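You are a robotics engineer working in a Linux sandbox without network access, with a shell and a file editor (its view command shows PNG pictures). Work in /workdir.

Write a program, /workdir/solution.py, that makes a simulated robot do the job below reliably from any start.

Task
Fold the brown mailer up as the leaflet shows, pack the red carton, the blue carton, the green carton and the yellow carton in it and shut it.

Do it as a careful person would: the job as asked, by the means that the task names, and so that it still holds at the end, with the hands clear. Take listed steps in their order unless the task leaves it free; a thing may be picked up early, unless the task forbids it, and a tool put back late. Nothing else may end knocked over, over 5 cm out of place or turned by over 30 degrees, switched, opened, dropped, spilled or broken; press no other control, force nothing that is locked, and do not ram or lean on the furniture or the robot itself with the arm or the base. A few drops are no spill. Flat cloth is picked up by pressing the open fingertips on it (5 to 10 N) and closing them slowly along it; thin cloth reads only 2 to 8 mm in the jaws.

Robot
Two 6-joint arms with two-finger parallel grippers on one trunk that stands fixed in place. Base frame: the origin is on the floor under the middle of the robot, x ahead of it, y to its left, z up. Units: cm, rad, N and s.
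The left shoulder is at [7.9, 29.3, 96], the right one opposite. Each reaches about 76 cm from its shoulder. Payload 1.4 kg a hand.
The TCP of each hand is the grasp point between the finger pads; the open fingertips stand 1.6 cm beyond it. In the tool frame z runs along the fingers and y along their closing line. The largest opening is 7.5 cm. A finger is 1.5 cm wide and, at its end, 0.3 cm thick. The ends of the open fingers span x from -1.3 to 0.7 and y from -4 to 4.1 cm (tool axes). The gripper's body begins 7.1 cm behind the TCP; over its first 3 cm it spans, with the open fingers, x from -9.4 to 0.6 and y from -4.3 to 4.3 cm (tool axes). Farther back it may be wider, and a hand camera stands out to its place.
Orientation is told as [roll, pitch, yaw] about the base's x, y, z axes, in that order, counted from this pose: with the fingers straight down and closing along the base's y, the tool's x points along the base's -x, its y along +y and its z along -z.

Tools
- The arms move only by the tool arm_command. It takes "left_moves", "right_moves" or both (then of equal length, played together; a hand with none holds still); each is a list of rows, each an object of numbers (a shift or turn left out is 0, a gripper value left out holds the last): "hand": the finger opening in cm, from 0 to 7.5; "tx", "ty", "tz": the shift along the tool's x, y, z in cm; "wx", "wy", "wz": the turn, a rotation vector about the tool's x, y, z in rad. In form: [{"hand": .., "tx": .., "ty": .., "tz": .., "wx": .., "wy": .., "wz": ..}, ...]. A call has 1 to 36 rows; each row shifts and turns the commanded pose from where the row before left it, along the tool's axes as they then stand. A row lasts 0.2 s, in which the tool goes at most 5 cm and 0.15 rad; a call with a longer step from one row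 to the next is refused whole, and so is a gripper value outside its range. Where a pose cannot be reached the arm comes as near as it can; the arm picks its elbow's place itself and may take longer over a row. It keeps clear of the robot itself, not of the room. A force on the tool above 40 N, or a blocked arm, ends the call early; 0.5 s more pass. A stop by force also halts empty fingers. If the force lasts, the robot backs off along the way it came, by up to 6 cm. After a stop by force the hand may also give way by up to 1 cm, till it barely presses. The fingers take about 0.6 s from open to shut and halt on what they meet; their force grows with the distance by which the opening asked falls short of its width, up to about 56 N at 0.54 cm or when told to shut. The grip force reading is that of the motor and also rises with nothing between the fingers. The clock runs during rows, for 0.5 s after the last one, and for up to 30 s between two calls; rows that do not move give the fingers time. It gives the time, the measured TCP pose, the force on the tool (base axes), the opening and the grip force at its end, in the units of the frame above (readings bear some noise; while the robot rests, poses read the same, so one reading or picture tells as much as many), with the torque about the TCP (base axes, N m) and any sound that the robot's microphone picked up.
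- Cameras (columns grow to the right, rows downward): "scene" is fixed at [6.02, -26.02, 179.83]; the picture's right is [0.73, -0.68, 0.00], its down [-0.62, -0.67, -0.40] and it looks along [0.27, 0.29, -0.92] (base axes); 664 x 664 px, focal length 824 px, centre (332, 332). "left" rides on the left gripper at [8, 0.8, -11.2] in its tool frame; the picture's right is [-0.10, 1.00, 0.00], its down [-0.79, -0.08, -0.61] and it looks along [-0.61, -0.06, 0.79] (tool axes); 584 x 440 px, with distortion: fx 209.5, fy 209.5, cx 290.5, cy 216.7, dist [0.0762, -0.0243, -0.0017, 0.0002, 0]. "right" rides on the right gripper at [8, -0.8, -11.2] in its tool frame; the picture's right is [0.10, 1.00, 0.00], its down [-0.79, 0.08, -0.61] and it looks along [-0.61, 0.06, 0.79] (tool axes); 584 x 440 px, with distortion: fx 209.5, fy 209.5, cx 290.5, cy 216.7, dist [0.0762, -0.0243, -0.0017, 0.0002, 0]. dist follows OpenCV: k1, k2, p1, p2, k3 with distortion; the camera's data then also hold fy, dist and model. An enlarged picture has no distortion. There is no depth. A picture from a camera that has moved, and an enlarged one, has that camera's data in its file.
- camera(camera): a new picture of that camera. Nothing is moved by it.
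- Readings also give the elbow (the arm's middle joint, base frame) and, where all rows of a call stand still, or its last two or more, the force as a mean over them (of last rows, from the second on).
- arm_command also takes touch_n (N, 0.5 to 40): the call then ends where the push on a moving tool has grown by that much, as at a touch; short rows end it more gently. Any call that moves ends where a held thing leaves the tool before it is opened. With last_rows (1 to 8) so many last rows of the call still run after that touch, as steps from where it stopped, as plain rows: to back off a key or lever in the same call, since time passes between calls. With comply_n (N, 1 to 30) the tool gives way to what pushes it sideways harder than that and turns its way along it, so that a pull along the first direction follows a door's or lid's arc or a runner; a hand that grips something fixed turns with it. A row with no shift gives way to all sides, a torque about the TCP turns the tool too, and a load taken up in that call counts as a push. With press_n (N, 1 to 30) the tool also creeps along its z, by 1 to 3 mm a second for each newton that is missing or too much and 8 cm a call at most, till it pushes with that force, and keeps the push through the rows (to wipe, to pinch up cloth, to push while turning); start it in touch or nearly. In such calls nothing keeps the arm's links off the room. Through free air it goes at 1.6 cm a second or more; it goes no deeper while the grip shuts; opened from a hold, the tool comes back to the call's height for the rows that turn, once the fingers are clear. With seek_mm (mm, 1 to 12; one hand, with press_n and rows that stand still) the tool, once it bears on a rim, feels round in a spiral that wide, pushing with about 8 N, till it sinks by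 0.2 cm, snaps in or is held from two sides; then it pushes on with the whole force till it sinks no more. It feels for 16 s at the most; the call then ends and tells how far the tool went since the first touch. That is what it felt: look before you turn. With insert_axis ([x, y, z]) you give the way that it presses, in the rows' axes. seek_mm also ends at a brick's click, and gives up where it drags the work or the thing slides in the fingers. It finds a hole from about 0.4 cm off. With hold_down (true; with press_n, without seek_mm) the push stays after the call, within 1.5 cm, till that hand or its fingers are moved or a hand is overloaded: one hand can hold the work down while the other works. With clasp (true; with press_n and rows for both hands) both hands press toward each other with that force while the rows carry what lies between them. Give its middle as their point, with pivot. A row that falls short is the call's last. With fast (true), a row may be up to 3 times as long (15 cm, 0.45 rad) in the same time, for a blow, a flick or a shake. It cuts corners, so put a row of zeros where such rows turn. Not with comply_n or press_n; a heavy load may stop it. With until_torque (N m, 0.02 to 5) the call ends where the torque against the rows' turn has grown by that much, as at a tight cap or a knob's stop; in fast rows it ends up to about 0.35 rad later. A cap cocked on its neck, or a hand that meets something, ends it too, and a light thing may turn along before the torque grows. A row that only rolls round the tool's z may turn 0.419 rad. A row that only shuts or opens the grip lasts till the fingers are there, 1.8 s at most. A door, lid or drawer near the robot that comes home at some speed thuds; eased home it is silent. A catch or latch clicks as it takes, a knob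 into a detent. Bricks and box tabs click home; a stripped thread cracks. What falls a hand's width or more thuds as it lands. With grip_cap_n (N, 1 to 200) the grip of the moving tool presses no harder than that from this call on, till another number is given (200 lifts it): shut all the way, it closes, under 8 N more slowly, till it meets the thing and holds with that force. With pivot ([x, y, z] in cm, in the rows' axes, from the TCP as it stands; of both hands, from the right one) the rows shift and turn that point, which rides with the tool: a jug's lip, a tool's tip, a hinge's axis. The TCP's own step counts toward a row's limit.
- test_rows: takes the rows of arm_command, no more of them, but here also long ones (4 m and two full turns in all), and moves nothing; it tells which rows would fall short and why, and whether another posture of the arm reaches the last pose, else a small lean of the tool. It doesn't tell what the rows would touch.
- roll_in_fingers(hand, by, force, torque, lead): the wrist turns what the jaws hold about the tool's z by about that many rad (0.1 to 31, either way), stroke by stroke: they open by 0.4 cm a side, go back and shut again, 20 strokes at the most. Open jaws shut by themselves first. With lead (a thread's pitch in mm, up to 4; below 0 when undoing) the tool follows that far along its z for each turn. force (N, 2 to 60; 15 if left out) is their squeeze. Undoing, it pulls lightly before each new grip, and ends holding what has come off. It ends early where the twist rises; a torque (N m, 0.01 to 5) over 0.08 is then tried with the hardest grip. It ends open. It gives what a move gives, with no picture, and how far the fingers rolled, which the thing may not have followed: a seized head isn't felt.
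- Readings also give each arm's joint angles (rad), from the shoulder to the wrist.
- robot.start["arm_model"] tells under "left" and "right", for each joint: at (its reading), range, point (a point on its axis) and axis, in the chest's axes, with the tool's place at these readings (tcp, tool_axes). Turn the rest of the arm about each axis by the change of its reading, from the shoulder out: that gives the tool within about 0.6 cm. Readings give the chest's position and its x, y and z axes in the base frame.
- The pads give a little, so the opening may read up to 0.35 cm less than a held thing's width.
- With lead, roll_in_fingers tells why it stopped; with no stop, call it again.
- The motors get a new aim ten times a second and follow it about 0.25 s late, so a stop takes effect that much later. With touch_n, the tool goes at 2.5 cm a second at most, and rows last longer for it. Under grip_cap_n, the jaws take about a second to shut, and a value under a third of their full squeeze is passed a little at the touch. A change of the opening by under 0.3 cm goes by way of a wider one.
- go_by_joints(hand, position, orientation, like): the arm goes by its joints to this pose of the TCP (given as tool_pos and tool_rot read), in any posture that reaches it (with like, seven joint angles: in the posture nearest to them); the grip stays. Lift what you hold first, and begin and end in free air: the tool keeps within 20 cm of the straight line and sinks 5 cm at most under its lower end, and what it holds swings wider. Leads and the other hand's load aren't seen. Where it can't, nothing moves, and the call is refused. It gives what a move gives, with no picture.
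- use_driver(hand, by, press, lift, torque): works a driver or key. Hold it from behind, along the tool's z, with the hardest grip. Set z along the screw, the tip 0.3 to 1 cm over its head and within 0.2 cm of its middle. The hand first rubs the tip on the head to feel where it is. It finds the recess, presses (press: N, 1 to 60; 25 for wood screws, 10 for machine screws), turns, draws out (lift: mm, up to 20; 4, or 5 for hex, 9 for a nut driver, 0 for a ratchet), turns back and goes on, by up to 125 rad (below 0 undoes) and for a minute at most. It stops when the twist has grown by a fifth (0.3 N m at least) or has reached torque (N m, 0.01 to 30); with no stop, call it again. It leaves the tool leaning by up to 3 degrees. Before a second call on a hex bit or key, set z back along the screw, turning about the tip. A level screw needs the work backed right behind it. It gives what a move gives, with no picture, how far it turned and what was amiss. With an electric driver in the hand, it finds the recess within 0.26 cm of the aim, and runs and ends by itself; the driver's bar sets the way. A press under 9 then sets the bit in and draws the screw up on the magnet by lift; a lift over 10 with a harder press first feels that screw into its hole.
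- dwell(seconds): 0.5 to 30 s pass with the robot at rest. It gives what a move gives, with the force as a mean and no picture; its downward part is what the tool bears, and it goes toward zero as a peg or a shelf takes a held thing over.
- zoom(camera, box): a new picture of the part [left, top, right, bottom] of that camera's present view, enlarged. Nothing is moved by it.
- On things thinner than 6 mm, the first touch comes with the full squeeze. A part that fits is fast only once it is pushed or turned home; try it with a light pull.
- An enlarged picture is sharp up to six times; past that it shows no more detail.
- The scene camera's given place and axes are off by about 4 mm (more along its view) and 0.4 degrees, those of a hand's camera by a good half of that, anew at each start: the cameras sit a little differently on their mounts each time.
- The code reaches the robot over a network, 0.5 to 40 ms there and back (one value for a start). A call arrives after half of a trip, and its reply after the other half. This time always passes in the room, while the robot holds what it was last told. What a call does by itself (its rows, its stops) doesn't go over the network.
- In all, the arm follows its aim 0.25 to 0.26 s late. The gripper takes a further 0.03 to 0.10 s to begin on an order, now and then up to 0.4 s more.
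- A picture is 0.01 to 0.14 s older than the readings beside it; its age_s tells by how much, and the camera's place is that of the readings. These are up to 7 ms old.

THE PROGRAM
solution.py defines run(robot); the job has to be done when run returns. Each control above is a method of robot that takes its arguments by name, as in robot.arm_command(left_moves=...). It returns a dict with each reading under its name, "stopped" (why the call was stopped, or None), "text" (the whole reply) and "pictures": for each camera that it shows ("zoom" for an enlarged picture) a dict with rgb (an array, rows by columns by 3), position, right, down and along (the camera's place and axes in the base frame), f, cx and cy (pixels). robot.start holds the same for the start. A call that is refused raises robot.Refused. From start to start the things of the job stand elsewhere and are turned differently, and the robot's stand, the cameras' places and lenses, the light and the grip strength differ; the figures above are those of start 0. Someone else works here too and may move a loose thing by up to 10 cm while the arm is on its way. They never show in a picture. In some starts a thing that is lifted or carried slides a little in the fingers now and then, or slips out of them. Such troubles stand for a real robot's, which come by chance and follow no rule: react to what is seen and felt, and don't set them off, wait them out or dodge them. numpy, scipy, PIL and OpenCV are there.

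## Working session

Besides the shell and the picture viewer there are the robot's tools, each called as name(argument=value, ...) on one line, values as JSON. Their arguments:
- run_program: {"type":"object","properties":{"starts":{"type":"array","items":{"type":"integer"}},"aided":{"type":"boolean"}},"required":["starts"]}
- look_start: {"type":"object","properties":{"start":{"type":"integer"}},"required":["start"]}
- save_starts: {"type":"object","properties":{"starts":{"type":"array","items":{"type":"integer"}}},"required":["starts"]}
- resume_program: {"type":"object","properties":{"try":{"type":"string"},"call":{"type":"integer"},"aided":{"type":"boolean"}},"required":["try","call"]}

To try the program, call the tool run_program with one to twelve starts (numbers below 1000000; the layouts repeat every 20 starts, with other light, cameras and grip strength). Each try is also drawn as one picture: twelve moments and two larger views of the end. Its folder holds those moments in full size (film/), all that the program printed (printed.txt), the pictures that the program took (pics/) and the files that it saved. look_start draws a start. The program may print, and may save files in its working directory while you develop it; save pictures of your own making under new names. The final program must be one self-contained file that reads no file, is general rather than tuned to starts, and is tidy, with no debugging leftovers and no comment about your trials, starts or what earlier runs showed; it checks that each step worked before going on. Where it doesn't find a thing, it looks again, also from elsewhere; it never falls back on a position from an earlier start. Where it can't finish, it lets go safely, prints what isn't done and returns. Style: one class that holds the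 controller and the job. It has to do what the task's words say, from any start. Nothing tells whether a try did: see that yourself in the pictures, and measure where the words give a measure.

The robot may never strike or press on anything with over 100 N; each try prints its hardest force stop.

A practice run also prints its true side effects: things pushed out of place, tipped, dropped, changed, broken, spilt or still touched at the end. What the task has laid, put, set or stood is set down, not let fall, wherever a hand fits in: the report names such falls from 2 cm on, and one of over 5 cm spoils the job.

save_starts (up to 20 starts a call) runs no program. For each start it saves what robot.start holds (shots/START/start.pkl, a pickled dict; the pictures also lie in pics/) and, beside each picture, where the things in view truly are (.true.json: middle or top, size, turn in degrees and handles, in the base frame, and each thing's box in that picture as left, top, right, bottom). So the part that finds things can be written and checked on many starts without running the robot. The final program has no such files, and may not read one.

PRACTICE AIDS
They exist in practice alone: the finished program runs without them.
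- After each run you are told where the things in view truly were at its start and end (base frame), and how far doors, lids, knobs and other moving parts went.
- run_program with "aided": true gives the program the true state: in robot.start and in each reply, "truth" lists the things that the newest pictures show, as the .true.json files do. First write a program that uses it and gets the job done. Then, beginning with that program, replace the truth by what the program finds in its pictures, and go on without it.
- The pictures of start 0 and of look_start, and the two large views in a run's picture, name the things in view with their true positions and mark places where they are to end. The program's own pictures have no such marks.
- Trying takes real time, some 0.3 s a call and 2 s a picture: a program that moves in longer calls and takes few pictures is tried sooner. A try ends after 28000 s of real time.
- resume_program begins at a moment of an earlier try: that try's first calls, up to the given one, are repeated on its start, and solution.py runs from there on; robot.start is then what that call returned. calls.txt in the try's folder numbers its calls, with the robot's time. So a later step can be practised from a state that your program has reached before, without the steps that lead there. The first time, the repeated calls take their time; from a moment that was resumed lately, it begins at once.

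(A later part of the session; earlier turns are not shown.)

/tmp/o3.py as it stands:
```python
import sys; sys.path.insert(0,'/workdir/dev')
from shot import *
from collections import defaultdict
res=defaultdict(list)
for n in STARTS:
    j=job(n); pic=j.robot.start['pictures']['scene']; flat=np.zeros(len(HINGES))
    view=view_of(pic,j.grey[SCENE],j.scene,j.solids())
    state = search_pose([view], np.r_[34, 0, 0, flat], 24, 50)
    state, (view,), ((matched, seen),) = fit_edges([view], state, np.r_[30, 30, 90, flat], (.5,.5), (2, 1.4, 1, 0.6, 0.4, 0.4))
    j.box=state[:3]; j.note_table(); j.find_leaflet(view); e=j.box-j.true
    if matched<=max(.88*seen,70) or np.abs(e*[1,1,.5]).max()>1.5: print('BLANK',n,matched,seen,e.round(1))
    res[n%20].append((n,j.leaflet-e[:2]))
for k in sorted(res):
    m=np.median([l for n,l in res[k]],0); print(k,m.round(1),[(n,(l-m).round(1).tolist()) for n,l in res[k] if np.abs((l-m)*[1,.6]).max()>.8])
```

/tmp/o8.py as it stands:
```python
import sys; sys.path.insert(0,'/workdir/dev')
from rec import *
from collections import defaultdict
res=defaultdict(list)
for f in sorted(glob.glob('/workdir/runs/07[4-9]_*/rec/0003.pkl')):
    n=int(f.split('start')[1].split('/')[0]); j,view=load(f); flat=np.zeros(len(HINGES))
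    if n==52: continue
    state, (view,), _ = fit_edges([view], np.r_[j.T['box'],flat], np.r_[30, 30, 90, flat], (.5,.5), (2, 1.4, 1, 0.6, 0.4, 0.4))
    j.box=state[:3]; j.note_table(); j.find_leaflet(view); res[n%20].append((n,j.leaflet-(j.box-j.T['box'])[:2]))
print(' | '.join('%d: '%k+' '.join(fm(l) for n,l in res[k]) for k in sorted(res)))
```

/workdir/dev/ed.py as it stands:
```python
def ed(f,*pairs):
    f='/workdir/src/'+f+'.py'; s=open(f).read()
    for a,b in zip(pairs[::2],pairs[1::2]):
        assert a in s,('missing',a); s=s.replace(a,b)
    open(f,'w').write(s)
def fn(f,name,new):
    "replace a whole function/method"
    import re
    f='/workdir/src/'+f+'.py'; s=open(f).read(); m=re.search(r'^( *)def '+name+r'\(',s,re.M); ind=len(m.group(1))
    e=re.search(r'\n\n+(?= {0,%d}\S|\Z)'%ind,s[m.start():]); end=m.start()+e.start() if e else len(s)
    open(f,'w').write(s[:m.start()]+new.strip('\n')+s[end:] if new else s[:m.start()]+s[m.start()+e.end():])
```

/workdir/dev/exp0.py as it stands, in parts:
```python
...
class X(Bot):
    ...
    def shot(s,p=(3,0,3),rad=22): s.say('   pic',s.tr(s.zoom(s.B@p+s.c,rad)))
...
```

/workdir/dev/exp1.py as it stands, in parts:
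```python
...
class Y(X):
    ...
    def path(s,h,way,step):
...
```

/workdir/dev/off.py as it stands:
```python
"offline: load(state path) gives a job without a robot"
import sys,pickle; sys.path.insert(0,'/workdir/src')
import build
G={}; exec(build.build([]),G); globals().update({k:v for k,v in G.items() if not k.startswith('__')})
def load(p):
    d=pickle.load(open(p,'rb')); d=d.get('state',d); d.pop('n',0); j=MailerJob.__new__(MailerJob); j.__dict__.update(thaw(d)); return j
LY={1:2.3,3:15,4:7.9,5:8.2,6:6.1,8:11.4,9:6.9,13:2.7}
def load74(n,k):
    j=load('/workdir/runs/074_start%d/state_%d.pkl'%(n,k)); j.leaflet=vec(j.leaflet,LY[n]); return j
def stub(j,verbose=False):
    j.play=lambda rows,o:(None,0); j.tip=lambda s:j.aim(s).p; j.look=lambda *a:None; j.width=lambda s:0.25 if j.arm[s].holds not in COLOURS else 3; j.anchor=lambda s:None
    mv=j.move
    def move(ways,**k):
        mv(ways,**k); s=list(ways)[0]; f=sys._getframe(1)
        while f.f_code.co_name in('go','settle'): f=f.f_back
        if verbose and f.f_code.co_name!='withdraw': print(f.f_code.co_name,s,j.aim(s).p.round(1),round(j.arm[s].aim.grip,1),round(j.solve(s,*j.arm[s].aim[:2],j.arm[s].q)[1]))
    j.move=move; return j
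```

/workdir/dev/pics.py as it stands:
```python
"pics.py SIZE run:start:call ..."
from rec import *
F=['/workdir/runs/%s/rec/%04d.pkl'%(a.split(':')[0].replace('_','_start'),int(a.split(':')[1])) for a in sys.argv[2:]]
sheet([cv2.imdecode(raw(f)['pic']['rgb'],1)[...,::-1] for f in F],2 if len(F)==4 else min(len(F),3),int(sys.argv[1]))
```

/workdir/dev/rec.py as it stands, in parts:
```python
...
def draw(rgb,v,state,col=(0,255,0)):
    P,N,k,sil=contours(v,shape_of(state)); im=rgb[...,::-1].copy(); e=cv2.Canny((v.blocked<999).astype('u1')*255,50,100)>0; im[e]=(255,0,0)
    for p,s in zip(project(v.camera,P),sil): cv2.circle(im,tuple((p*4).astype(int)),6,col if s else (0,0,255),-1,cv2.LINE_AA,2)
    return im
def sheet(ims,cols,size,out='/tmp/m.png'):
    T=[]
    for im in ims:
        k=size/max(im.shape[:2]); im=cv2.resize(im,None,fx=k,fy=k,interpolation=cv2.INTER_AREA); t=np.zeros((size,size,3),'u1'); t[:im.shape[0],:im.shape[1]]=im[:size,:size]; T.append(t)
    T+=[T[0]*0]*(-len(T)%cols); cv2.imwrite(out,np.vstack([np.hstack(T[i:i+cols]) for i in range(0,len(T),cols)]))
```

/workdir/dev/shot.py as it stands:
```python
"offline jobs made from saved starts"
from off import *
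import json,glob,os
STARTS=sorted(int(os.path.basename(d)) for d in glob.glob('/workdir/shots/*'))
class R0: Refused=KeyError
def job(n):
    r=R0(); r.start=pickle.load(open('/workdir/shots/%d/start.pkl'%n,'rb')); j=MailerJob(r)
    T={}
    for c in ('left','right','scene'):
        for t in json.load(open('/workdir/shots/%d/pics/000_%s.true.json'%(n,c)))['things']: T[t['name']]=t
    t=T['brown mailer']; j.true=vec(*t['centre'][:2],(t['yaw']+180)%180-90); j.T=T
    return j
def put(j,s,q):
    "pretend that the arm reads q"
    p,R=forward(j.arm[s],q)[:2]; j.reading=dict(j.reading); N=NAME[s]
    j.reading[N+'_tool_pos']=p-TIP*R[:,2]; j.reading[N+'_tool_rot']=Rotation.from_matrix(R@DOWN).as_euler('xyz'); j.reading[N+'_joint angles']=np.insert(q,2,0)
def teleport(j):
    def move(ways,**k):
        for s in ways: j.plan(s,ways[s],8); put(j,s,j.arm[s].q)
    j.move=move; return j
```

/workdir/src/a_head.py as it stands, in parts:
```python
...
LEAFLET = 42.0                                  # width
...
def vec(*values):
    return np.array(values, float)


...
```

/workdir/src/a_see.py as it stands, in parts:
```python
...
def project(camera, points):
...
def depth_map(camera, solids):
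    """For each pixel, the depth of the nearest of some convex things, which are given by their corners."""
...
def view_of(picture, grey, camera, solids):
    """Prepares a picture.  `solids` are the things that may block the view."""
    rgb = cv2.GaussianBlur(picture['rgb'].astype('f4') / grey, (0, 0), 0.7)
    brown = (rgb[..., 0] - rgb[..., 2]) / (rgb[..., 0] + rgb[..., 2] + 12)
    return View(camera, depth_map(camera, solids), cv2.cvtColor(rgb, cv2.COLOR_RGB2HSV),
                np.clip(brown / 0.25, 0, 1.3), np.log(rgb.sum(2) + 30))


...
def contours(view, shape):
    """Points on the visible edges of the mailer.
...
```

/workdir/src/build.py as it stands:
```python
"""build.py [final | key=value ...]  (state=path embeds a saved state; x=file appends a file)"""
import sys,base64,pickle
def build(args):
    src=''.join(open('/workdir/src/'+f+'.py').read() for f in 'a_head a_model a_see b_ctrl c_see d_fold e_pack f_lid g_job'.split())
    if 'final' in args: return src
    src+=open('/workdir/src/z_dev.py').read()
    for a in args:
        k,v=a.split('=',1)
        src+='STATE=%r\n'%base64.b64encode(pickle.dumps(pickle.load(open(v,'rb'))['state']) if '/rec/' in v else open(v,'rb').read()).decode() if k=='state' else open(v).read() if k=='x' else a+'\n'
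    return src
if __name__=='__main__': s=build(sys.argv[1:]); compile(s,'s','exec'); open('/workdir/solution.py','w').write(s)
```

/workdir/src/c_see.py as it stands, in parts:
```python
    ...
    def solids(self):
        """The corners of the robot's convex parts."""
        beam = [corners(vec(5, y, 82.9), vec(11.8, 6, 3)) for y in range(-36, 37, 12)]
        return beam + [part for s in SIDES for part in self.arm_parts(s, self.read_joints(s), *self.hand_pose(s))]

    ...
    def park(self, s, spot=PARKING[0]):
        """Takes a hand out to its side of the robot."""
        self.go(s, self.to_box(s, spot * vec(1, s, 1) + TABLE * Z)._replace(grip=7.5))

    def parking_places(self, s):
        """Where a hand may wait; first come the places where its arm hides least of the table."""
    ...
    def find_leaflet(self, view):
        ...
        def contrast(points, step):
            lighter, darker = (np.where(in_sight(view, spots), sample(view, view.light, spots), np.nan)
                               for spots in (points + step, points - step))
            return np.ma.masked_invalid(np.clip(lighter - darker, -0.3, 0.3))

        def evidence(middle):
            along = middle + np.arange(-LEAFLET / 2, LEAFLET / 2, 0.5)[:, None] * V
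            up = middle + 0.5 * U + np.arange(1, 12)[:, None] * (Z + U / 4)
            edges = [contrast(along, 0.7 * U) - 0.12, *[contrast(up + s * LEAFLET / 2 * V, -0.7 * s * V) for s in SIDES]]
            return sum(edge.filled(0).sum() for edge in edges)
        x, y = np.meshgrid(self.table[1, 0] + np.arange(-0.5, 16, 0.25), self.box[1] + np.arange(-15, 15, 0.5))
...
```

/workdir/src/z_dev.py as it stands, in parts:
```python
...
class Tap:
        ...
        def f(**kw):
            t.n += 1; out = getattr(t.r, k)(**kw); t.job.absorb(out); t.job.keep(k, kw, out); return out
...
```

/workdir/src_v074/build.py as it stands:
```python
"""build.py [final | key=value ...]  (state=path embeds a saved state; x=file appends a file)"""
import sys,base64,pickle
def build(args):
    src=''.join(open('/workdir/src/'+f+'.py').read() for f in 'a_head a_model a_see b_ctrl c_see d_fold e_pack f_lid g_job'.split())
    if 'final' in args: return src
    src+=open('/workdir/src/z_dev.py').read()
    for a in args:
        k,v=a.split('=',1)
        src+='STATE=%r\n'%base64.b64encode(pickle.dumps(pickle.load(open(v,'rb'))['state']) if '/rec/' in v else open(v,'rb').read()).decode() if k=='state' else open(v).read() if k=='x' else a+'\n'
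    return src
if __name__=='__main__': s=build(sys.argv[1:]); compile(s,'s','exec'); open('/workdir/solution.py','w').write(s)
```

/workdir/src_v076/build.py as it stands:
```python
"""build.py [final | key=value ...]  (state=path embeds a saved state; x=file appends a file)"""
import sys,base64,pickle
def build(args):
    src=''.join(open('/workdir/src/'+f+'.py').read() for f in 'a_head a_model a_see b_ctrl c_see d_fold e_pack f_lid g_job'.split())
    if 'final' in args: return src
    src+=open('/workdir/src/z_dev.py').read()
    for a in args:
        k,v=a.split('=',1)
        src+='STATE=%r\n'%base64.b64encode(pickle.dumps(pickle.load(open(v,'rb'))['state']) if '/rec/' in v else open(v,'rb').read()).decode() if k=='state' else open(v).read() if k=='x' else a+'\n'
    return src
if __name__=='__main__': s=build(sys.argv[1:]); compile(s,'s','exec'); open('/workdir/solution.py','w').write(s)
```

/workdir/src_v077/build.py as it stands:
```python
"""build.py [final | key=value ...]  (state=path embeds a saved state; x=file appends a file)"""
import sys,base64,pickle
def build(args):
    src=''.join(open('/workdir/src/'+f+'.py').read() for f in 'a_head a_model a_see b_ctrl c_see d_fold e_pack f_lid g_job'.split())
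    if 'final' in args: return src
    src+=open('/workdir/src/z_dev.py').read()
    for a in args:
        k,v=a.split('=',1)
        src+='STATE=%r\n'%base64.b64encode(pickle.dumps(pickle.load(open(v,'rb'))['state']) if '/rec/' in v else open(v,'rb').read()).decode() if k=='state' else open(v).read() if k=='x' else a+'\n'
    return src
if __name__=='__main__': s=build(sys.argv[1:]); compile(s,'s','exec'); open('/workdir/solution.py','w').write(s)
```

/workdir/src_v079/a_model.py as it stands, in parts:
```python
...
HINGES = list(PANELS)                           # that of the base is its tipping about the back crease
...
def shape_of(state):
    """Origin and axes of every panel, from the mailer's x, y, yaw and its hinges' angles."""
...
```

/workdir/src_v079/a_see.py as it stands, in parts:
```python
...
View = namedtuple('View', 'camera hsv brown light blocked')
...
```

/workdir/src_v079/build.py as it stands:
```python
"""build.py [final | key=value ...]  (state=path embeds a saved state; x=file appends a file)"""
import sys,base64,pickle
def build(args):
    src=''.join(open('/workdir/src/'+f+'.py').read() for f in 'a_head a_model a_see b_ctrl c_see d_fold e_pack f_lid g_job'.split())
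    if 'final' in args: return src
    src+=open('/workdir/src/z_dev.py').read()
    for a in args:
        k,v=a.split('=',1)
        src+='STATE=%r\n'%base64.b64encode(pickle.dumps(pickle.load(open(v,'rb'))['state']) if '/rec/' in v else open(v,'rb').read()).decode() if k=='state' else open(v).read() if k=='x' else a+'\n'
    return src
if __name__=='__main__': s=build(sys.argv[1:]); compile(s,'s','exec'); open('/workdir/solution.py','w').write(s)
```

```bash
cd /workdir/dev; python3 - <<'E'
from rec import *
import shot
ims=[]
for n,L in ((125,(60.4,8)),(73,(55.3,3)),(77,(59.8,-6)),(87,(60.5,-6)),(108,(59.7,11.9)),(140,(55.4,3))):
    j=shot.job(n); pic=j.robot.start['pictures']['scene']; v=shot.view_of(pic,j.grey[0],j.scene,j.solids()); im=draw(pic['rgb'],v,np.r_[j.true,np.zeros(len(HINGES))])
    for s in SIDES:
        for z in range(0,12,2): cv2.circle(im,tuple(project(j.scene,vec(L[0]+.5+z/4,L[1]+21*s,74+z)).astype(int)),2,(0,0,255),-1)
    ims.append(im)
sheet(ims,3,450)
E
```

```text
(no output)
```

View /tmp/m.png

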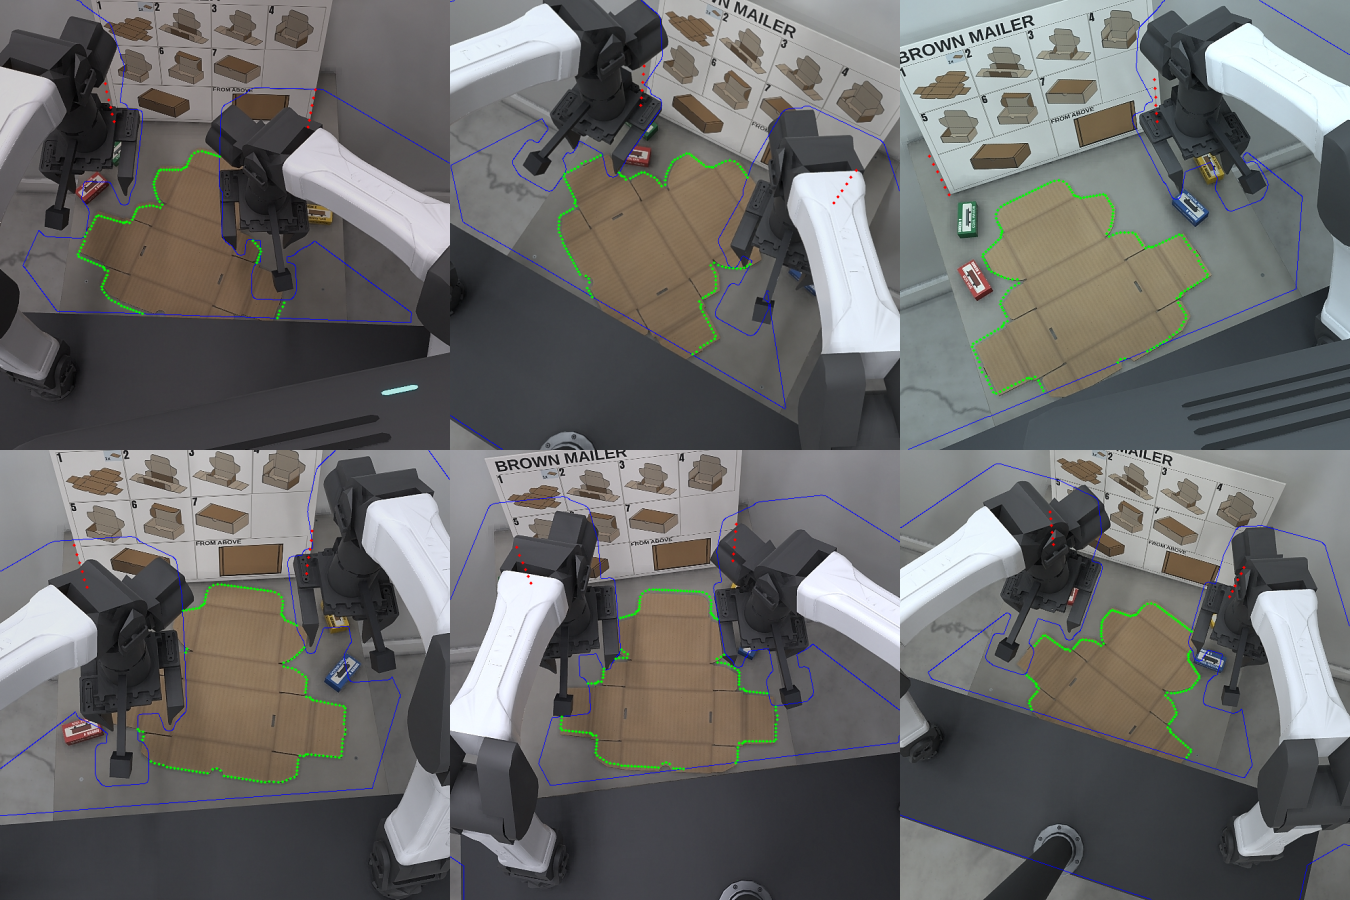

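```bash
cd /workdir; sed -i 's/np.arange(1, 12)\[:, None\] \* (Z + U \/ 4)/np.arange(1, 25)[:, None] * (Z + U \/ 4)/' src/c_see.py; export OMP_NUM_THREADS=1; python3 /tmp/o8.py & python3 /tmp/o3.py | grep -v BLANK | grep '(' | tr '\n' ';'; wait; cat > /tmp/o9.py <<'E'
import sys; sys.path.insert(0,'/workdir/dev')
from shot import *
from collections import Counter
C=Counter(); F=[]
for n in STARTS:
    j=teleport(job(n)); st=np.r_[j.true,np.zeros(len(HINGES))]; f=[]
    for box in (j.box,j.true):
        j.box=box; P=[j.parking_places(s)[0] for s in SIDES]; C.update(P)
        for s,p in zip(SIDES,P): j.park(s,p)
        f.append(int(contours(View(j.scene,depth_map(j.scene,j.solids())),shape_of(st))[3].sum()))
    F.append(f)
    if min(f)<150: print(n,f,P)
print(C,np.min(F,0))
E
python3 /tmp/o9.py; python3 src/build.py TRUTH=False GUARD=False
```

```text
0: 55.4,2.6 55.2,3.1 55.2,3.1 55.4,2.6 | 1: 70.5,2.8 70.5,2.3 70.5,2.3 | 2: 70.3,-2.8 70.5,-2.3 | 3: 60.3,15.1 60.3,14.6 60.3,15.1 | 4: 60.4,7.4 60.4,7.4 60.7,7.4 | 5: 60.3,7.2 60.4,7.7 60.6,7.7 | 6: 60.2,6.1 60.0,6.1 60.0,6.1 | 7: 60.5,-5.9 60.5,-6.4 59.3,-1.4 | 8: 59.7,11.4 59.7,11.9 59.8,10.9 | 9: 65.3,7.4 65.5,7.9 | 10: 71.1,6.3 70.4,7.3 70.4,7.3 | 11: 70.4,1.8 70.4,1.8 70.4,1.8 | 12: 60.3,7.7 60.3,7.2 | 13: 55.3,2.7 55.4,2.7 55.4,2.7 55.3,2.7 | 14: 64.5,1.8 64.3,1.8 64.3,1.8 | 15: 65.5,7.5 65.5,8.0 65.2,8.0 | 16: 65.4,-7.1 65.4,-7.6 | 17: 59.7,-6.1 59.7,-6.6 | 18: 59.7,-9.8 59.7,-9.3 | 19: 60.4,-7.1 60.4,-7.6
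0 [55.4  2.6] [(140, [0.0, -12.0])];7 [60.5 -6.4] [(67, [-0.0, -10.0]), (87, [-0.2, -18.0]), (127, [0.0, 9.0])];10 [70.4  6.8] [(10, [0.5, -1.5])];13 [55.3  2.2] [(73, [0.0, 18.5])];17 [60.  -6.1] [(77, [0.0, 17.5]), (157, [0.0, 18.0])];Counter({(26, 44, 23): 531, (35, 55, 18): 17, (35, 20, 35): 6, (30, 30, 34): 4, (36, 40, 30): 2}) [155 155]
```

```bash
cd /workdir; python3 - <<'E'
import sys; sys.path.insert(0,'dev')
from ed import *
ed('c_see','''            edges = [contrast(along, 0.7 * U) - 0.12, *[contrast(up + s * LEAFLET / 2 * V, -0.7 * s * V) for s in SIDES]]
            return sum(edge.filled(0).sum() for edge in edges)''','''            ends = [3 * abs(contrast(up + s * LEAFLET / 2 * V, 0.5 * V)).clip(0, 0.1) - 0.12 for s in SIDES]
            return sum(edge.filled(0).sum() for edge in (contrast(along, 0.7 * U) - 0.12, *ends))''')
E
export OMP_NUM_THREADS=1; python3 /tmp/o8.py & python3 /tmp/o3.py | grep -v BLANK | grep '(' | tr '\n' ';'; wait; cd dev; python3 pics.py 700 079_47:3
```

```text
0: 55.4,2.6 55.2,3.1 55.2,3.1 55.4,2.1 | 1: 70.5,2.3 70.5,2.3 70.5,2.3 | 2: 70.3,-2.8 70.5,-2.8 | 3: 60.3,15.1 60.3,14.6 60.3,15.1 | 4: 60.4,7.4 60.4,7.4 60.7,7.4 | 5: 60.3,7.2 60.4,7.7 60.6,7.7 | 6: 60.2,6.1 60.0,6.6 60.0,6.6 | 7: 60.5,-5.9 60.5,-6.4 59.3,-8.4 | 8: 59.7,11.4 59.7,11.9 59.8,10.9 | 9: 65.3,7.4 65.5,7.9 | 10: 71.1,6.3 70.4,7.3 70.4,7.3 | 11: 70.4,1.8 70.4,1.8 70.4,1.8 | 12: 60.3,7.7 60.3,7.2 | 13: 55.3,2.2 55.4,2.7 55.4,2.7 55.3,2.7 | 14: 64.5,1.8 64.3,1.8 64.3,1.8 | 15: 65.5,7.5 65.5,7.5 65.2,8.0 | 16: 65.4,-7.1 65.4,-7.6 | 17: 59.7,-6.1 59.7,-6.6 | 18: 59.7,-9.8 59.7,-9.3 | 19: 60.4,-7.1 60.4,-7.6
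7 [60.5 -6.4] [(67, [-0.0, -10.5]), (127, [0.0, 11.5])];10 [70.4  6.8] [(10, [0.5, -1.5])];13 [55.3  2.7] [(73, [0.0, 17.5]), (113, [0.2, 20.0])];17 [60.  -6.1] [(77, [0.0, 17.0]), (157, [0.0, 18.5])];
```

View /tmp/m.png

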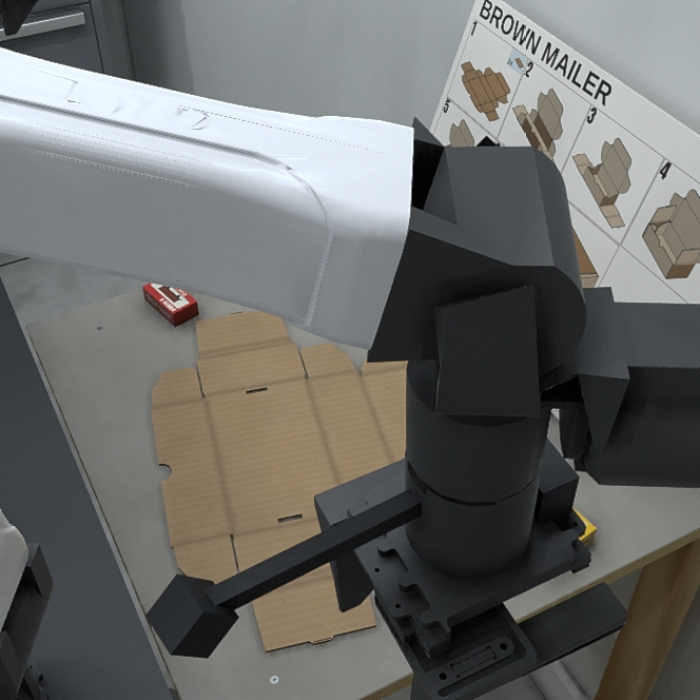

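```bash
cd /workdir; python3 src/build.py TRUTH=False GUARD=False
```

```text
(no output)
```

run_program(starts=[52,124,143,144,149,157,80,91,99,138,116,40], aided=true)

```text
start 52: the program ran to its end; ended at 1033 s after 721 calls; force stops 0; side effects: none; picture: runs/085_start52/film.png
truly, at the start (base frame, cm): brown mailer middle [27.7, 10.7, 74.1], turned -103.0 degrees; red carton middle [42.8, 28.2, 75.0], turned 33.0 degrees; brown mailer inside top [28.1, 10.6, 74.3], turned -103.0 degrees; blue carton middle [36.8, -13.5, 75.0], turned -172.0 degrees; green carton middle [55.4, 18.9, 75.0], turned 92.0 degrees; yellow carton middle [51.9, -12.0, 75.0], turned 164.0 degrees; brown mailer left wall top middle [31.1, 25.0, 74.1], turned to -0.0 degrees (shut 90.0, open 0.0); brown mailer left outer wall middle [30.4, 22.0, 74.1], turned to -0.0 degrees (shut 90.0, open 0.0); brown mailer left inner wall middle [31.8, 27.9, 74.1], turned to -0.0 degrees (shut 90.0, open 0.0); brown mailer left back ear middle [37.7, 19.3, 74.1], turned to 0.0 degrees (shut 90.0, open 0.0); brown mailer left front ear middle [22.6, 22.9, 74.1], turned to -0.0 degrees (shut 90.0, open 0.0); brown mailer left lid wing middle [45.2, 16.5, 74.1], turned to 0.0 degrees (shut 90.0, open 0.0); brown mailer back wall middle [35.4, 8.8, 74.1], turned to -0.0 degrees (shut 90.0, open 0.0); brown mailer front wall middle [20.1, 12.5, 74.1], turned to 0.0 degrees (shut 90.0, open 0.0); brown mailer lid middle [42.9, 7.1, 74.1], turned to -0.0 degrees (shut 90.0, open 0.0); brown mailer right back ear middle [32.8, -1.6, 74.1], turned to 0.0 degrees (shut 90.0, open 0.0)
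truly, at the end (base frame, cm): brown mailer middle [37.4, 2.3, 74.1], turned -89.0 degrees; red carton middle [40.6, 6.1, 75.3], turned -89.0 degrees; brown mailer inside top [37.8, 2.3, 74.3], turned -89.0 degrees; blue carton middle [35.8, -1.3, 75.3], turned -89.0 degrees; green carton middle [35.9, 6.0, 75.3], turned 91.0 degrees; yellow carton middle [40.1, -1.2, 75.3], turned -86.0 degrees; brown mailer right wall top middle [37.6, -6.3, 79.7], turned to 81.1 degrees (shut 90.0, open 0.0); brown mailer left wall top middle [37.3, 10.8, 79.7], turned to 81.0 degrees (shut 90.0, open 0.0); brown mailer right outer wall middle [37.6, -6.6, 76.9], turned to 89.5 degrees (shut 90.0, open 0.0); brown mailer right front ear middle [34.5, -6.3, 76.9], turned to 89.4 degrees (shut 90.0, open 0.0); brown mailer right inner wall middle [37.6, -5.9, 77.1], turned to 98.1 degrees (shut 90.0, open 0.0); brown mailer left outer wall middle [37.3, 11.1, 76.9], turned to 89.6 degrees (shut 90.0, open 0.0); brown mailer right back ear middle [40.4, -6.2, 76.7], turned to 89.5 degrees (shut 90.0, open 0.0); brown mailer right lid wing middle [37.6, -5.3, 77.4], turned to 94.3 degrees (shut 90.0, open 0.0); brown mailer left inner wall middle [37.3, 10.4, 77.1], turned to 98.2 degrees (shut 90.0, open 0.0); brown mailer left back ear middle [40.1, 10.8, 76.7], turned to 89.5 degrees (shut 90.0, open 0.0)
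truly, parts that move: brown mailer left wall top turns from 90 (shut) to 0 (open) degrees: -0 at the start, -0.6 to 99.2 on the way, 81 at the end; brown mailer left outer wall turns from 90 (shut) to 0 (open) degrees: -0 at the start, -0 to 90.5 on the way, 89.6 at the end; brown mailer left inner wall turns from 90 (shut) to 0 (open) degrees: -0 at the start, -0 to 111.3 on the way, 98.2 at the end; brown mailer left back ear turns from 90 (shut) to 0 (open) degrees: 0 at the start, -19.8 to 143 on the way, 89.5 at the end; brown mailer left front ear turns from 90 (shut) to 0 (open) degrees: -0 at the start, -31 to 145 on the way, 89.4 at the end; brown mailer left lid wing turns from 90 (shut) to 0 (open) degrees: 0 at the start, 0 to 161.2 on the way, 92.3 at the end; brown mailer back wall turns from 90 (shut) to 0 (open) degrees: -0 at the start, -0.1 to 151.6 on the way, 91.4 at the end; brown mailer front wall turns from 90 (shut) to 0 (open) degrees: 0 at the start, 0 to 149.3 on the way, 86 at the end

start 124: the program ran to its end; ended at 936 s after 679 calls; force stops 0; side effects: none; picture: runs/085_start124/film.png
truly, at the start (base frame, cm): brown mailer middle [30.6, 5.4, 74.1], turned -69.0 degrees; red carton middle [32.4, 26.9, 75.0], turned 143.0 degrees; brown mailer inside top [31.0, 5.6, 74.3], turned -69.0 degrees; blue carton middle [42.4, -15.6, 75.0], turned -40.0 degrees; green carton middle [46.8, 29.3, 75.0], turned 56.0 degrees; yellow carton middle [54.5, -10.2, 75.0], turned 56.0 degrees; brown mailer left back ear middle [34.1, 18.2, 74.1], turned to 0.0 degrees (shut 90.0, open 0.0); brown mailer left lid wing middle [41.8, 20.1, 74.1], turned to 0.0 degrees (shut 90.0, open 0.0); brown mailer left outer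 wall middle [26.5, 16.2, 74.1], turned to -0.0 degrees (shut 90.0, open 0.0); brown mailer left wall top middle [25.4, 19.1, 74.1], turned to -0.0 degrees (shut 90.0, open 0.0); brown mailer back wall middle [38.0, 8.2, 74.1], turned to -0.0 degrees (shut 90.0, open 0.0); brown mailer left inner wall middle [24.3, 21.9, 74.1], turned to 0.0 degrees (shut 90.0, open 0.0); brown mailer lid middle [45.3, 11.0, 74.1], turned to -0.0 degrees (shut 90.0, open 0.0); brown mailer left front ear middle [19.6, 12.7, 74.1], turned to -0.0 degrees (shut 90.0, open 0.0); brown mailer tuck flap middle [52.1, 13.7, 74.1], turned to -0.0 degrees (shut 90.0, open 0.0); brown mailer front wall middle [23.3, 2.6, 74.1], turned to 0.0 degrees (shut 90.0, open 0.0)
truly, at the end (base frame, cm): brown mailer middle [37.7, 0.1, 74.1], turned -91.0 degrees; red carton middle [40.8, 3.7, 75.3], turned 88.0 degrees; brown mailer inside top [38.1, 0.1, 74.3], turned -91.0 degrees; blue carton middle [35.9, -3.5, 75.3], turned -90.0 degrees; green carton middle [36.1, 3.7, 75.3], turned -92.0 degrees; yellow carton middle [40.7, -3.4, 75.3], turned 89.0 degrees; brown mailer right wall top middle [37.5, -8.4, 79.7], turned to 81.7 degrees (shut 90.0, open 0.0); brown mailer left wall top middle [37.8, 8.6, 79.7], turned to 80.5 degrees (shut 90.0, open 0.0); brown mailer right outer wall middle [37.5, -8.8, 76.9], turned to 89.5 degrees (shut 90.0, open 0.0); brown mailer left outer wall middle [37.8, 9.0, 76.9], turned to 89.6 degrees (shut 90.0, open 0.0); brown mailer right inner wall middle [37.5, -8.0, 77.1], turned to 97.5 degrees (shut 90.0, open 0.0); brown mailer left front ear middle [34.7, 8.7, 76.9], turned to 89.4 degrees (shut 90.0, open 0.0); brown mailer right back ear middle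 [40.4, -8.5, 76.7], turned to 89.5 degrees (shut 90.0, open 0.0); brown mailer right front ear middle [34.4, -8.4, 76.9], turned to 89.4 degrees (shut 90.0, open 0.0); brown mailer left inner wall middle [37.8, 8.2, 77.1], turned to 98.6 degrees (shut 90.0, open 0.0); brown mailer right lid wing middle [37.6, -7.4, 77.4], turned to 94.7 degrees (shut 90.0, open 0.0)
truly, parts that move: brown mailer left back ear turns from 90 (shut) to 0 (open) degrees: 0 at the start, -22.3 to 145.7 on the way, 89.5 at the end; brown mailer left lid wing turns from 90 (shut) to 0 (open) degrees: 0 at the start, 0 to 162.5 on the way, 92.9 at the end; brown mailer left outer wall turns from 90 (shut) to 0 (open) degrees: -0 at the start, -0 to 90.5 on the way, 89.6 at the end; brown mailer left wall top turns from 90 (shut) to 0 (open) degrees: -0 at the start, -0.8 to 98.5 on the way, 80.5 at the end; brown mailer back wall turns from 90 (shut) to 0 (open) degrees: -0 at the start, -0.1 to 152.6 on the way, 91.4 at the end; brown mailer left inner wall turns from 90 (shut) to 0 (open) degrees: 0 at the start, 0 to 110.3 on the way, 98.6 at the end; brown mailer lid turns from 90 (shut) to 0 (open) degrees: -0 at the start, -5.9 to 91.3 on the way, 91.3 at the end; brown mailer left front ear turns from 90 (shut) to 0 (open) degrees: -0 at the start, -29.4 to 147 on the way, 89.4 at the end

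start 143: the program ran to its end; ended at 924 s after 634 calls; force stops 0; side effects: none; picture: runs/085_start143/film.png
truly, at the start (base frame, cm): brown mailer middle [33.4, 13.6, 74.1], turned -90.0 degrees; red carton middle [42.4, 36.0, 75.0], turned 20.0 degrees; brown mailer inside top [33.8, 13.6, 74.3], turned -90.0 degrees; blue carton middle [49.9, -8.8, 75.0], turned -11.0 degrees; green carton middle [50.6, 34.1, 75.0], turned 70.0 degrees; yellow carton middle [55.6, -0.5, 75.0], turned 110.0 degrees; brown mailer left inner wall middle [33.3, 31.3, 74.1], turned to -0.0 degrees (shut 90.0, open 0.0); brown mailer left wall top middle [33.3, 28.3, 74.1], turned to -0.0 degrees (shut 90.0, open 0.0); brown mailer left outer wall middle [33.3, 25.2, 74.1], turned to -0.0 degrees (shut 90.0, open 0.0); brown mailer left back ear middle [41.1, 24.4, 74.1], turned to 0.0 degrees (shut 90.0, open 0.0); brown mailer left front ear middle [25.6, 24.3, 74.1], turned to -0.0 degrees (shut 90.0, open 0.0); brown mailer left lid wing middle [49.0, 23.4, 74.1], turned to 0.0 degrees (shut 90.0, open 0.0); brown mailer back wall middle [41.3, 13.6, 74.1], turned to -0.0 degrees (shut 90.0, open 0.0); brown mailer front wall middle [25.5, 13.6, 74.1], turned to 0.0 degrees (shut 90.0, open 0.0); brown mailer lid middle [49.0, 13.7, 74.1], turned to -0.0 degrees (shut 90.0, open 0.0); brown mailer tuck flap middle [56.4, 13.7, 74.1], turned to -0.0 degrees (shut 90.0, open 0.0)
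truly, at the end (base frame, cm): brown mailer middle [37.5, 6.9, 74.1], turned -88.0 degrees; red carton middle [40.4, 10.1, 75.3], turned -88.0 degrees; brown mailer inside top [37.9, 6.9, 74.3], turned -88.0 degrees; blue carton middle [40.9, 3.2, 75.3], turned 93.0 degrees; green carton middle [36.9, 10.0, 75.3], turned -86.0 degrees; yellow carton middle [36.5, 2.7, 75.3], turned 95.0 degrees; brown mailer right wall top middle [37.8, -1.6, 79.7], turned to 81.9 degrees (shut 90.0, open 0.0); brown mailer left wall top middle [37.2, 15.4, 79.7], turned to 80.7 degrees (shut 90.0, open 0.0); brown mailer right outer wall middle [37.9, -1.9, 76.9], turned to 89.5 degrees (shut 90.0, open 0.0); brown mailer right front ear middle [34.7, -1.7, 76.9], turned to 89.4 degrees (shut 90.0, open 0.0); brown mailer right inner wall middle [37.8, -1.2, 77.1], turned to 97.2 degrees (shut 90.0, open 0.0); brown mailer right lid wing middle [37.9, -0.7, 77.4], turned to 92.0 degrees (shut 90.0, open 0.0); brown mailer left outer wall middle [37.2, 15.8, 76.9], turned to 89.6 degrees (shut 90.0, open 0.0); brown mailer right back ear middle [40.7, -1.5, 76.7], turned to 89.5 degrees (shut 90.0, open 0.0); brown mailer left back ear middle [40.0, 15.5, 76.7], turned to 89.5 degrees (shut 90.0, open 0.0); brown mailer left inner wall middle [37.2, 15.0, 77.1], turned to 98.4 degrees (shut 90.0, open 0.0)
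truly, parts that move: brown mailer left inner wall turns from 90 (shut) to 0 (open) degrees: -0 at the start, -0 to 112 on the way, 98.4 at the end; brown mailer left wall top turns from 90 (shut) to 0 (open) degrees: -0 at the start, -0 to 98.5 on the way, 80.7 at the end; brown mailer left outer wall turns from 90 (shut) to 0 (open) degrees: -0 at the start, -0 to 90.5 on the way, 89.6 at the end; brown mailer left back ear turns from 90 (shut) to 0 (open) degrees: 0 at the start, -21.5 to 144.5 on the way, 89.5 at the end; brown mailer left front ear turns from 90 (shut) to 0 (open) degrees: -0 at the start, -31.6 to 149.6 on the way, 89.4 at the end; brown mailer left lid wing turns from 90 (shut) to 0 (open) degrees: 0 at the start, 0 to 164 on the way, 93.9 at the end; brown mailer back wall turns from 90 (shut) to 0 (open) degrees: -0 at the start, -0 to 152.7 on the way, 91.4 at the end; brown mailer front wall turns from 90 (shut) to 0 (open) degrees: 0 at the start, 0 to 149.5 on the way, 85.6 at the end

start 144: the program ran to its end; ended at 1023 s after 723 calls; force stops 0; side effects: none; picture: runs/085_start144/film.png
truly, at the start (base frame, cm): brown mailer middle [30.6, 5.4, 74.1], turned -69.0 degrees; red carton middle [32.4, 26.9, 75.0], turned 143.0 degrees; brown mailer inside top [31.0, 5.6, 74.3], turned -69.0 degrees; blue carton middle [42.4, -15.6, 75.0], turned -40.0 degrees; green carton middle [46.8, 29.3, 75.0], turned 56.0 degrees; yellow carton middle [54.5, -10.2, 75.0], turned 56.0 degrees; brown mailer left back ear middle [34.1, 18.2, 74.1], turned to 0.0 degrees (shut 90.0, open 0.0); brown mailer left inner wall middle [24.3, 21.9, 74.1], turned to 0.0 degrees (shut 90.0, open 0.0); brown mailer left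 wall top middle [25.4, 19.1, 74.1], turned to -0.0 degrees (shut 90.0, open 0.0); brown mailer left outer wall middle [26.5, 16.2, 74.1], turned to -0.0 degrees (shut 90.0, open 0.0); brown mailer left lid wing middle [41.8, 20.1, 74.1], turned to 0.0 degrees (shut 90.0, open 0.0); brown mailer back wall middle [38.0, 8.2, 74.1], turned to -0.0 degrees (shut 90.0, open 0.0); brown mailer left front ear middle [19.6, 12.7, 74.1], turned to -0.0 degrees (shut 90.0, open 0.0); brown mailer lid middle [45.3, 11.0, 74.1], turned to -0.0 degrees (shut 90.0, open 0.0); brown mailer tuck flap middle [52.1, 13.7, 74.1], turned to -0.0 degrees (shut 90.0, open 0.0); brown mailer front wall middle [23.3, 2.6, 74.1], turned to 0.0 degrees (shut 90.0, open 0.0)
truly, at the end (base frame, cm): brown mailer middle [37.0, 0.1, 74.1], turned -92.0 degrees; red carton middle [40.4, 3.7, 75.3], turned 87.0 degrees; brown mailer inside top [37.4, 0.1, 74.3], turned -92.0 degrees; blue carton middle [35.6, -3.6, 75.3], turned 91.0 degrees; green carton middle [35.8, 3.6, 75.3], turned -94.0 degrees; yellow carton middle [40.3, -3.3, 75.3], turned 88.0 degrees; brown mailer left wall top middle [37.3, 8.6, 79.7], turned to 80.5 degrees (shut 90.0, open 0.0); brown mailer right wall top middle [36.8, -8.4, 79.7], turned to 80.7 degrees (shut 90.0, open 0.0); brown mailer left outer wall middle [37.3, 9.0, 76.9], turned to 89.6 degrees (shut 90.0, open 0.0); brown mailer right outer wall middle [36.8, -8.7, 76.9], turned to 89.6 degrees (shut 90.0, open 0.0); brown mailer left front ear middle [34.2, 8.7, 76.9], turned to 89.4 degrees (shut 90.0, open 0.0); brown mailer left inner wall middle [37.2, 8.2, 77.1], turned to 98.7 degrees (shut 90.0, open 0.0); brown mailer right inner wall middle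 [36.8, -8.0, 77.1], turned to 98.4 degrees (shut 90.0, open 0.0); brown mailer right back ear middle [39.7, -8.5, 76.7], turned to 89.5 degrees (shut 90.0, open 0.0); brown mailer left back ear middle [40.1, 8.5, 76.7], turned to 89.5 degrees (shut 90.0, open 0.0); brown mailer left lid wing middle [37.3, 7.7, 77.4], turned to 93.2 degrees (shut 90.0, open 0.0)
truly, parts that move: brown mailer left back ear turns from 90 (shut) to 0 (open) degrees: 0 at the start, -19.1 to 148.1 on the way, 89.5 at the end; brown mailer left inner wall turns from 90 (shut) to 0 (open) degrees: 0 at the start, 0 to 111.5 on the way, 98.7 at the end; brown mailer left wall top turns from 90 (shut) to 0 (open) degrees: -0 at the start, -0.9 to 98.4 on the way, 80.5 at the end; brown mailer left outer wall turns from 90 (shut) to 0 (open) degrees: -0 at the start, -0 to 90.5 on the way, 89.6 at the end; brown mailer left lid wing turns from 90 (shut) to 0 (open) degrees: 0 at the start, 0 to 163.3 on the way, 93.2 at the end; brown mailer back wall turns from 90 (shut) to 0 (open) degrees: -0 at the start, -0.1 to 151.2 on the way, 91.4 at the end; brown mailer left front ear turns from 90 (shut) to 0 (open) degrees: -0 at the start, -33.1 to 147.6 on the way, 89.4 at the end; brown mailer lid turns from 90 (shut) to 0 (open) degrees: -0 at the start, -3.1 to 91.3 on the way, 91.3 at the end

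start 149: the program ran to its end; ended at 941 s after 661 calls; force stops 0; side effects: none; picture: runs/085_start149/film.png
truly, at the start (base frame, cm): brown mailer middle [35.4, 0.9, 74.1], turned -77.0 degrees; red carton middle [47.5, 28.6, 75.0], turned -169.0 degrees; brown mailer inside top [35.8, 1.0, 74.3], turned -77.0 degrees; blue carton middle [51.2, -15.0, 75.0], turned 146.0 degrees; green carton middle [56.9, 19.4, 75.0], turned 52.0 degrees; yellow carton middle [59.5, -12.0, 75.0], turned -178.0 degrees; brown mailer left inner wall middle [31.4, 18.1, 74.1], turned to -0.0 degrees (shut 90.0, open 0.0); brown mailer left wall top middle [32.1, 15.2, 74.1], turned to -0.0 degrees (shut 90.0, open 0.0); brown mailer left back ear middle [40.6, 13.1, 74.1], turned to 0.0 degrees (shut 90.0, open 0.0); brown mailer left outer wall middle [32.8, 12.2, 74.1], turned to -0.0 degrees (shut 90.0, open 0.0); brown mailer left lid wing middle [48.5, 13.9, 74.1], turned to 0.0 degrees (shut 90.0, open 0.0); brown mailer left front ear middle [25.5, 9.6, 74.1], turned to -0.0 degrees (shut 90.0, open 0.0); brown mailer back wall middle [43.2, 2.7, 74.1], turned to -0.0 degrees (shut 90.0, open 0.0); brown mailer lid middle [50.7, 4.5, 74.1], turned to -0.0 degrees (shut 90.0, open 0.0); brown mailer front wall middle [27.8, -0.9, 74.1], turned to 0.0 degrees (shut 90.0, open 0.0); brown mailer tuck flap middle [57.9, 6.1, 74.1], turned to -0.0 degrees (shut 90.0, open 0.0)
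truly, at the end (base frame, cm): brown mailer middle [38.0, 0.2, 74.1], turned -89.0 degrees; red carton middle [40.8, 3.7, 75.3], turned 86.0 degrees; brown mailer inside top [38.4, 0.2, 74.3], turned -89.0 degrees; blue carton middle [41.1, -3.3, 75.3], turned 95.0 degrees; yellow carton middle [36.4, -3.2, 75.3], turned -87.0 degrees; brown mailer right wall top middle [38.1, -8.3, 79.7], turned to 81.2 degrees (shut 90.0, open 0.0); brown mailer left wall top middle [37.8, 8.7, 79.7], turned to 80.3 degrees (shut 90.0, open 0.0); brown mailer right outer wall middle [38.2, -8.6, 76.9], turned to 89.5 degrees (shut 90.0, open 0.0); brown mailer right front ear middle [35.0, -8.4, 76.9], turned to 89.4 degrees (shut 90.0, open 0.0); brown mailer right inner wall middle [38.1, -7.9, 77.1], turned to 98.0 degrees (shut 90.0, open 0.0); brown mailer left outer wall middle [37.8, 9.1, 76.9], turned to 89.6 degrees (shut 90.0, open 0.0); brown mailer right back ear middle [41.0, -8.2, 76.7], turned to 89.5 degrees (shut 90.0, open 0.0); brown mailer right lid wing middle [38.2, -7.4, 77.4], turned to 93.3 degrees (shut 90.0, open 0.0); brown mailer left inner wall middle [37.8, 8.4, 77.1], turned to 98.9 degrees (shut 90.0, open 0.0); brown mailer left back ear middle [40.6, 8.8, 76.7], turned to 89.5 degrees (shut 90.0, open 0.0); brown mailer left front ear middle [34.6, 8.7, 76.9], turned to 89.4 degrees (shut 90.0, open 0.0)
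truly, parts that move: brown mailer left inner wall turns from 90 (shut) to 0 (open) degrees: -0 at the start, -0 to 110.6 on the way, 98.9 at the end; brown mailer left wall top turns from 90 (shut) to 0 (open) degrees: -0 at the start, -0.9 to 99.1 on the way, 80.3 at the end; brown mailer left back ear turns from 90 (shut) to 0 (open) degrees: 0 at the start, -40.6 to 141.4 on the way, 89.5 at the end; brown mailer left outer wall turns from 90 (shut) to 0 (open) degrees: -0 at the start, -0.1 to 90.5 on the way, 89.6 at the end; brown mailer left lid wing turns from 90 (shut) to 0 (open) degrees: 0 at the start, -1.3 to 166.1 on the way, 95.1 at the end; brown mailer left front ear turns from 90 (shut) to 0 (open) degrees: -0 at the start, -27.8 to 145.4 on the way, 89.4 at the end; brown mailer back wall turns from 90 (shut) to 0 (open) degrees: -0 at the start, -0.1 to 151 on the way, 91.4 at the end; brown mailer lid turns from 90 (shut) to 0 (open) degrees: -0 at the start, -2.8 to 91.3 on the way, 91.3 at the end

start 157: the program ran to its end; ended at 1012 s after 709 calls; force stops 0; side effects: none; picture: runs/085_start157/film.png
truly, at the start (base frame, cm): brown mailer middle [29.7, -1.6, 74.1], turned -83.0 degrees; red carton middle [42.4, 15.7, 75.0], turned -168.0 degrees; brown mailer inside top [30.1, -1.5, 74.3], turned -83.0 degrees; blue carton middle [40.7, -24.1, 75.0], turned 19.0 degrees; green carton middle [53.9, 13.6, 75.0], turned -17.0 degrees; yellow carton middle [47.2, -31.0, 75.0], turned 0.0 degrees; brown mailer right wall top middle [31.6, -16.1, 74.1], turned to -0.0 degrees (shut 90.0, open 0.0); brown mailer right outer wall middle [31.2, -13.1, 74.1], turned to -0.0 degrees (shut 90.0, open 0.0);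 brown mailer right inner wall middle [32.0, -19.1, 74.1], turned to -0.0 degrees (shut 90.0, open 0.0); brown mailer right front ear middle [23.4, -13.2, 74.1], turned to -0.0 degrees (shut 90.0, open 0.0); brown mailer right back ear middle [38.8, -11.2, 74.1], turned to 0.0 degrees (shut 90.0, open 0.0); brown mailer front wall middle [21.9, -2.6, 74.1], turned to 0.0 degrees (shut 90.0, open 0.0); brown mailer back wall middle [37.6, -0.6, 74.1], turned to -0.0 degrees (shut 90.0, open 0.0); brown mailer right lid wing middle [46.6, -9.2, 74.1], turned to 0.0 degrees (shut 90.0, open 0.0); brown mailer lid middle [45.2, 0.4, 74.1], turned to -0.0 degrees (shut 90.0, open 0.0); brown mailer left front ear middle [20.6, 8.0, 74.1], turned to -0.0 degrees (shut 90.0, open 0.0)
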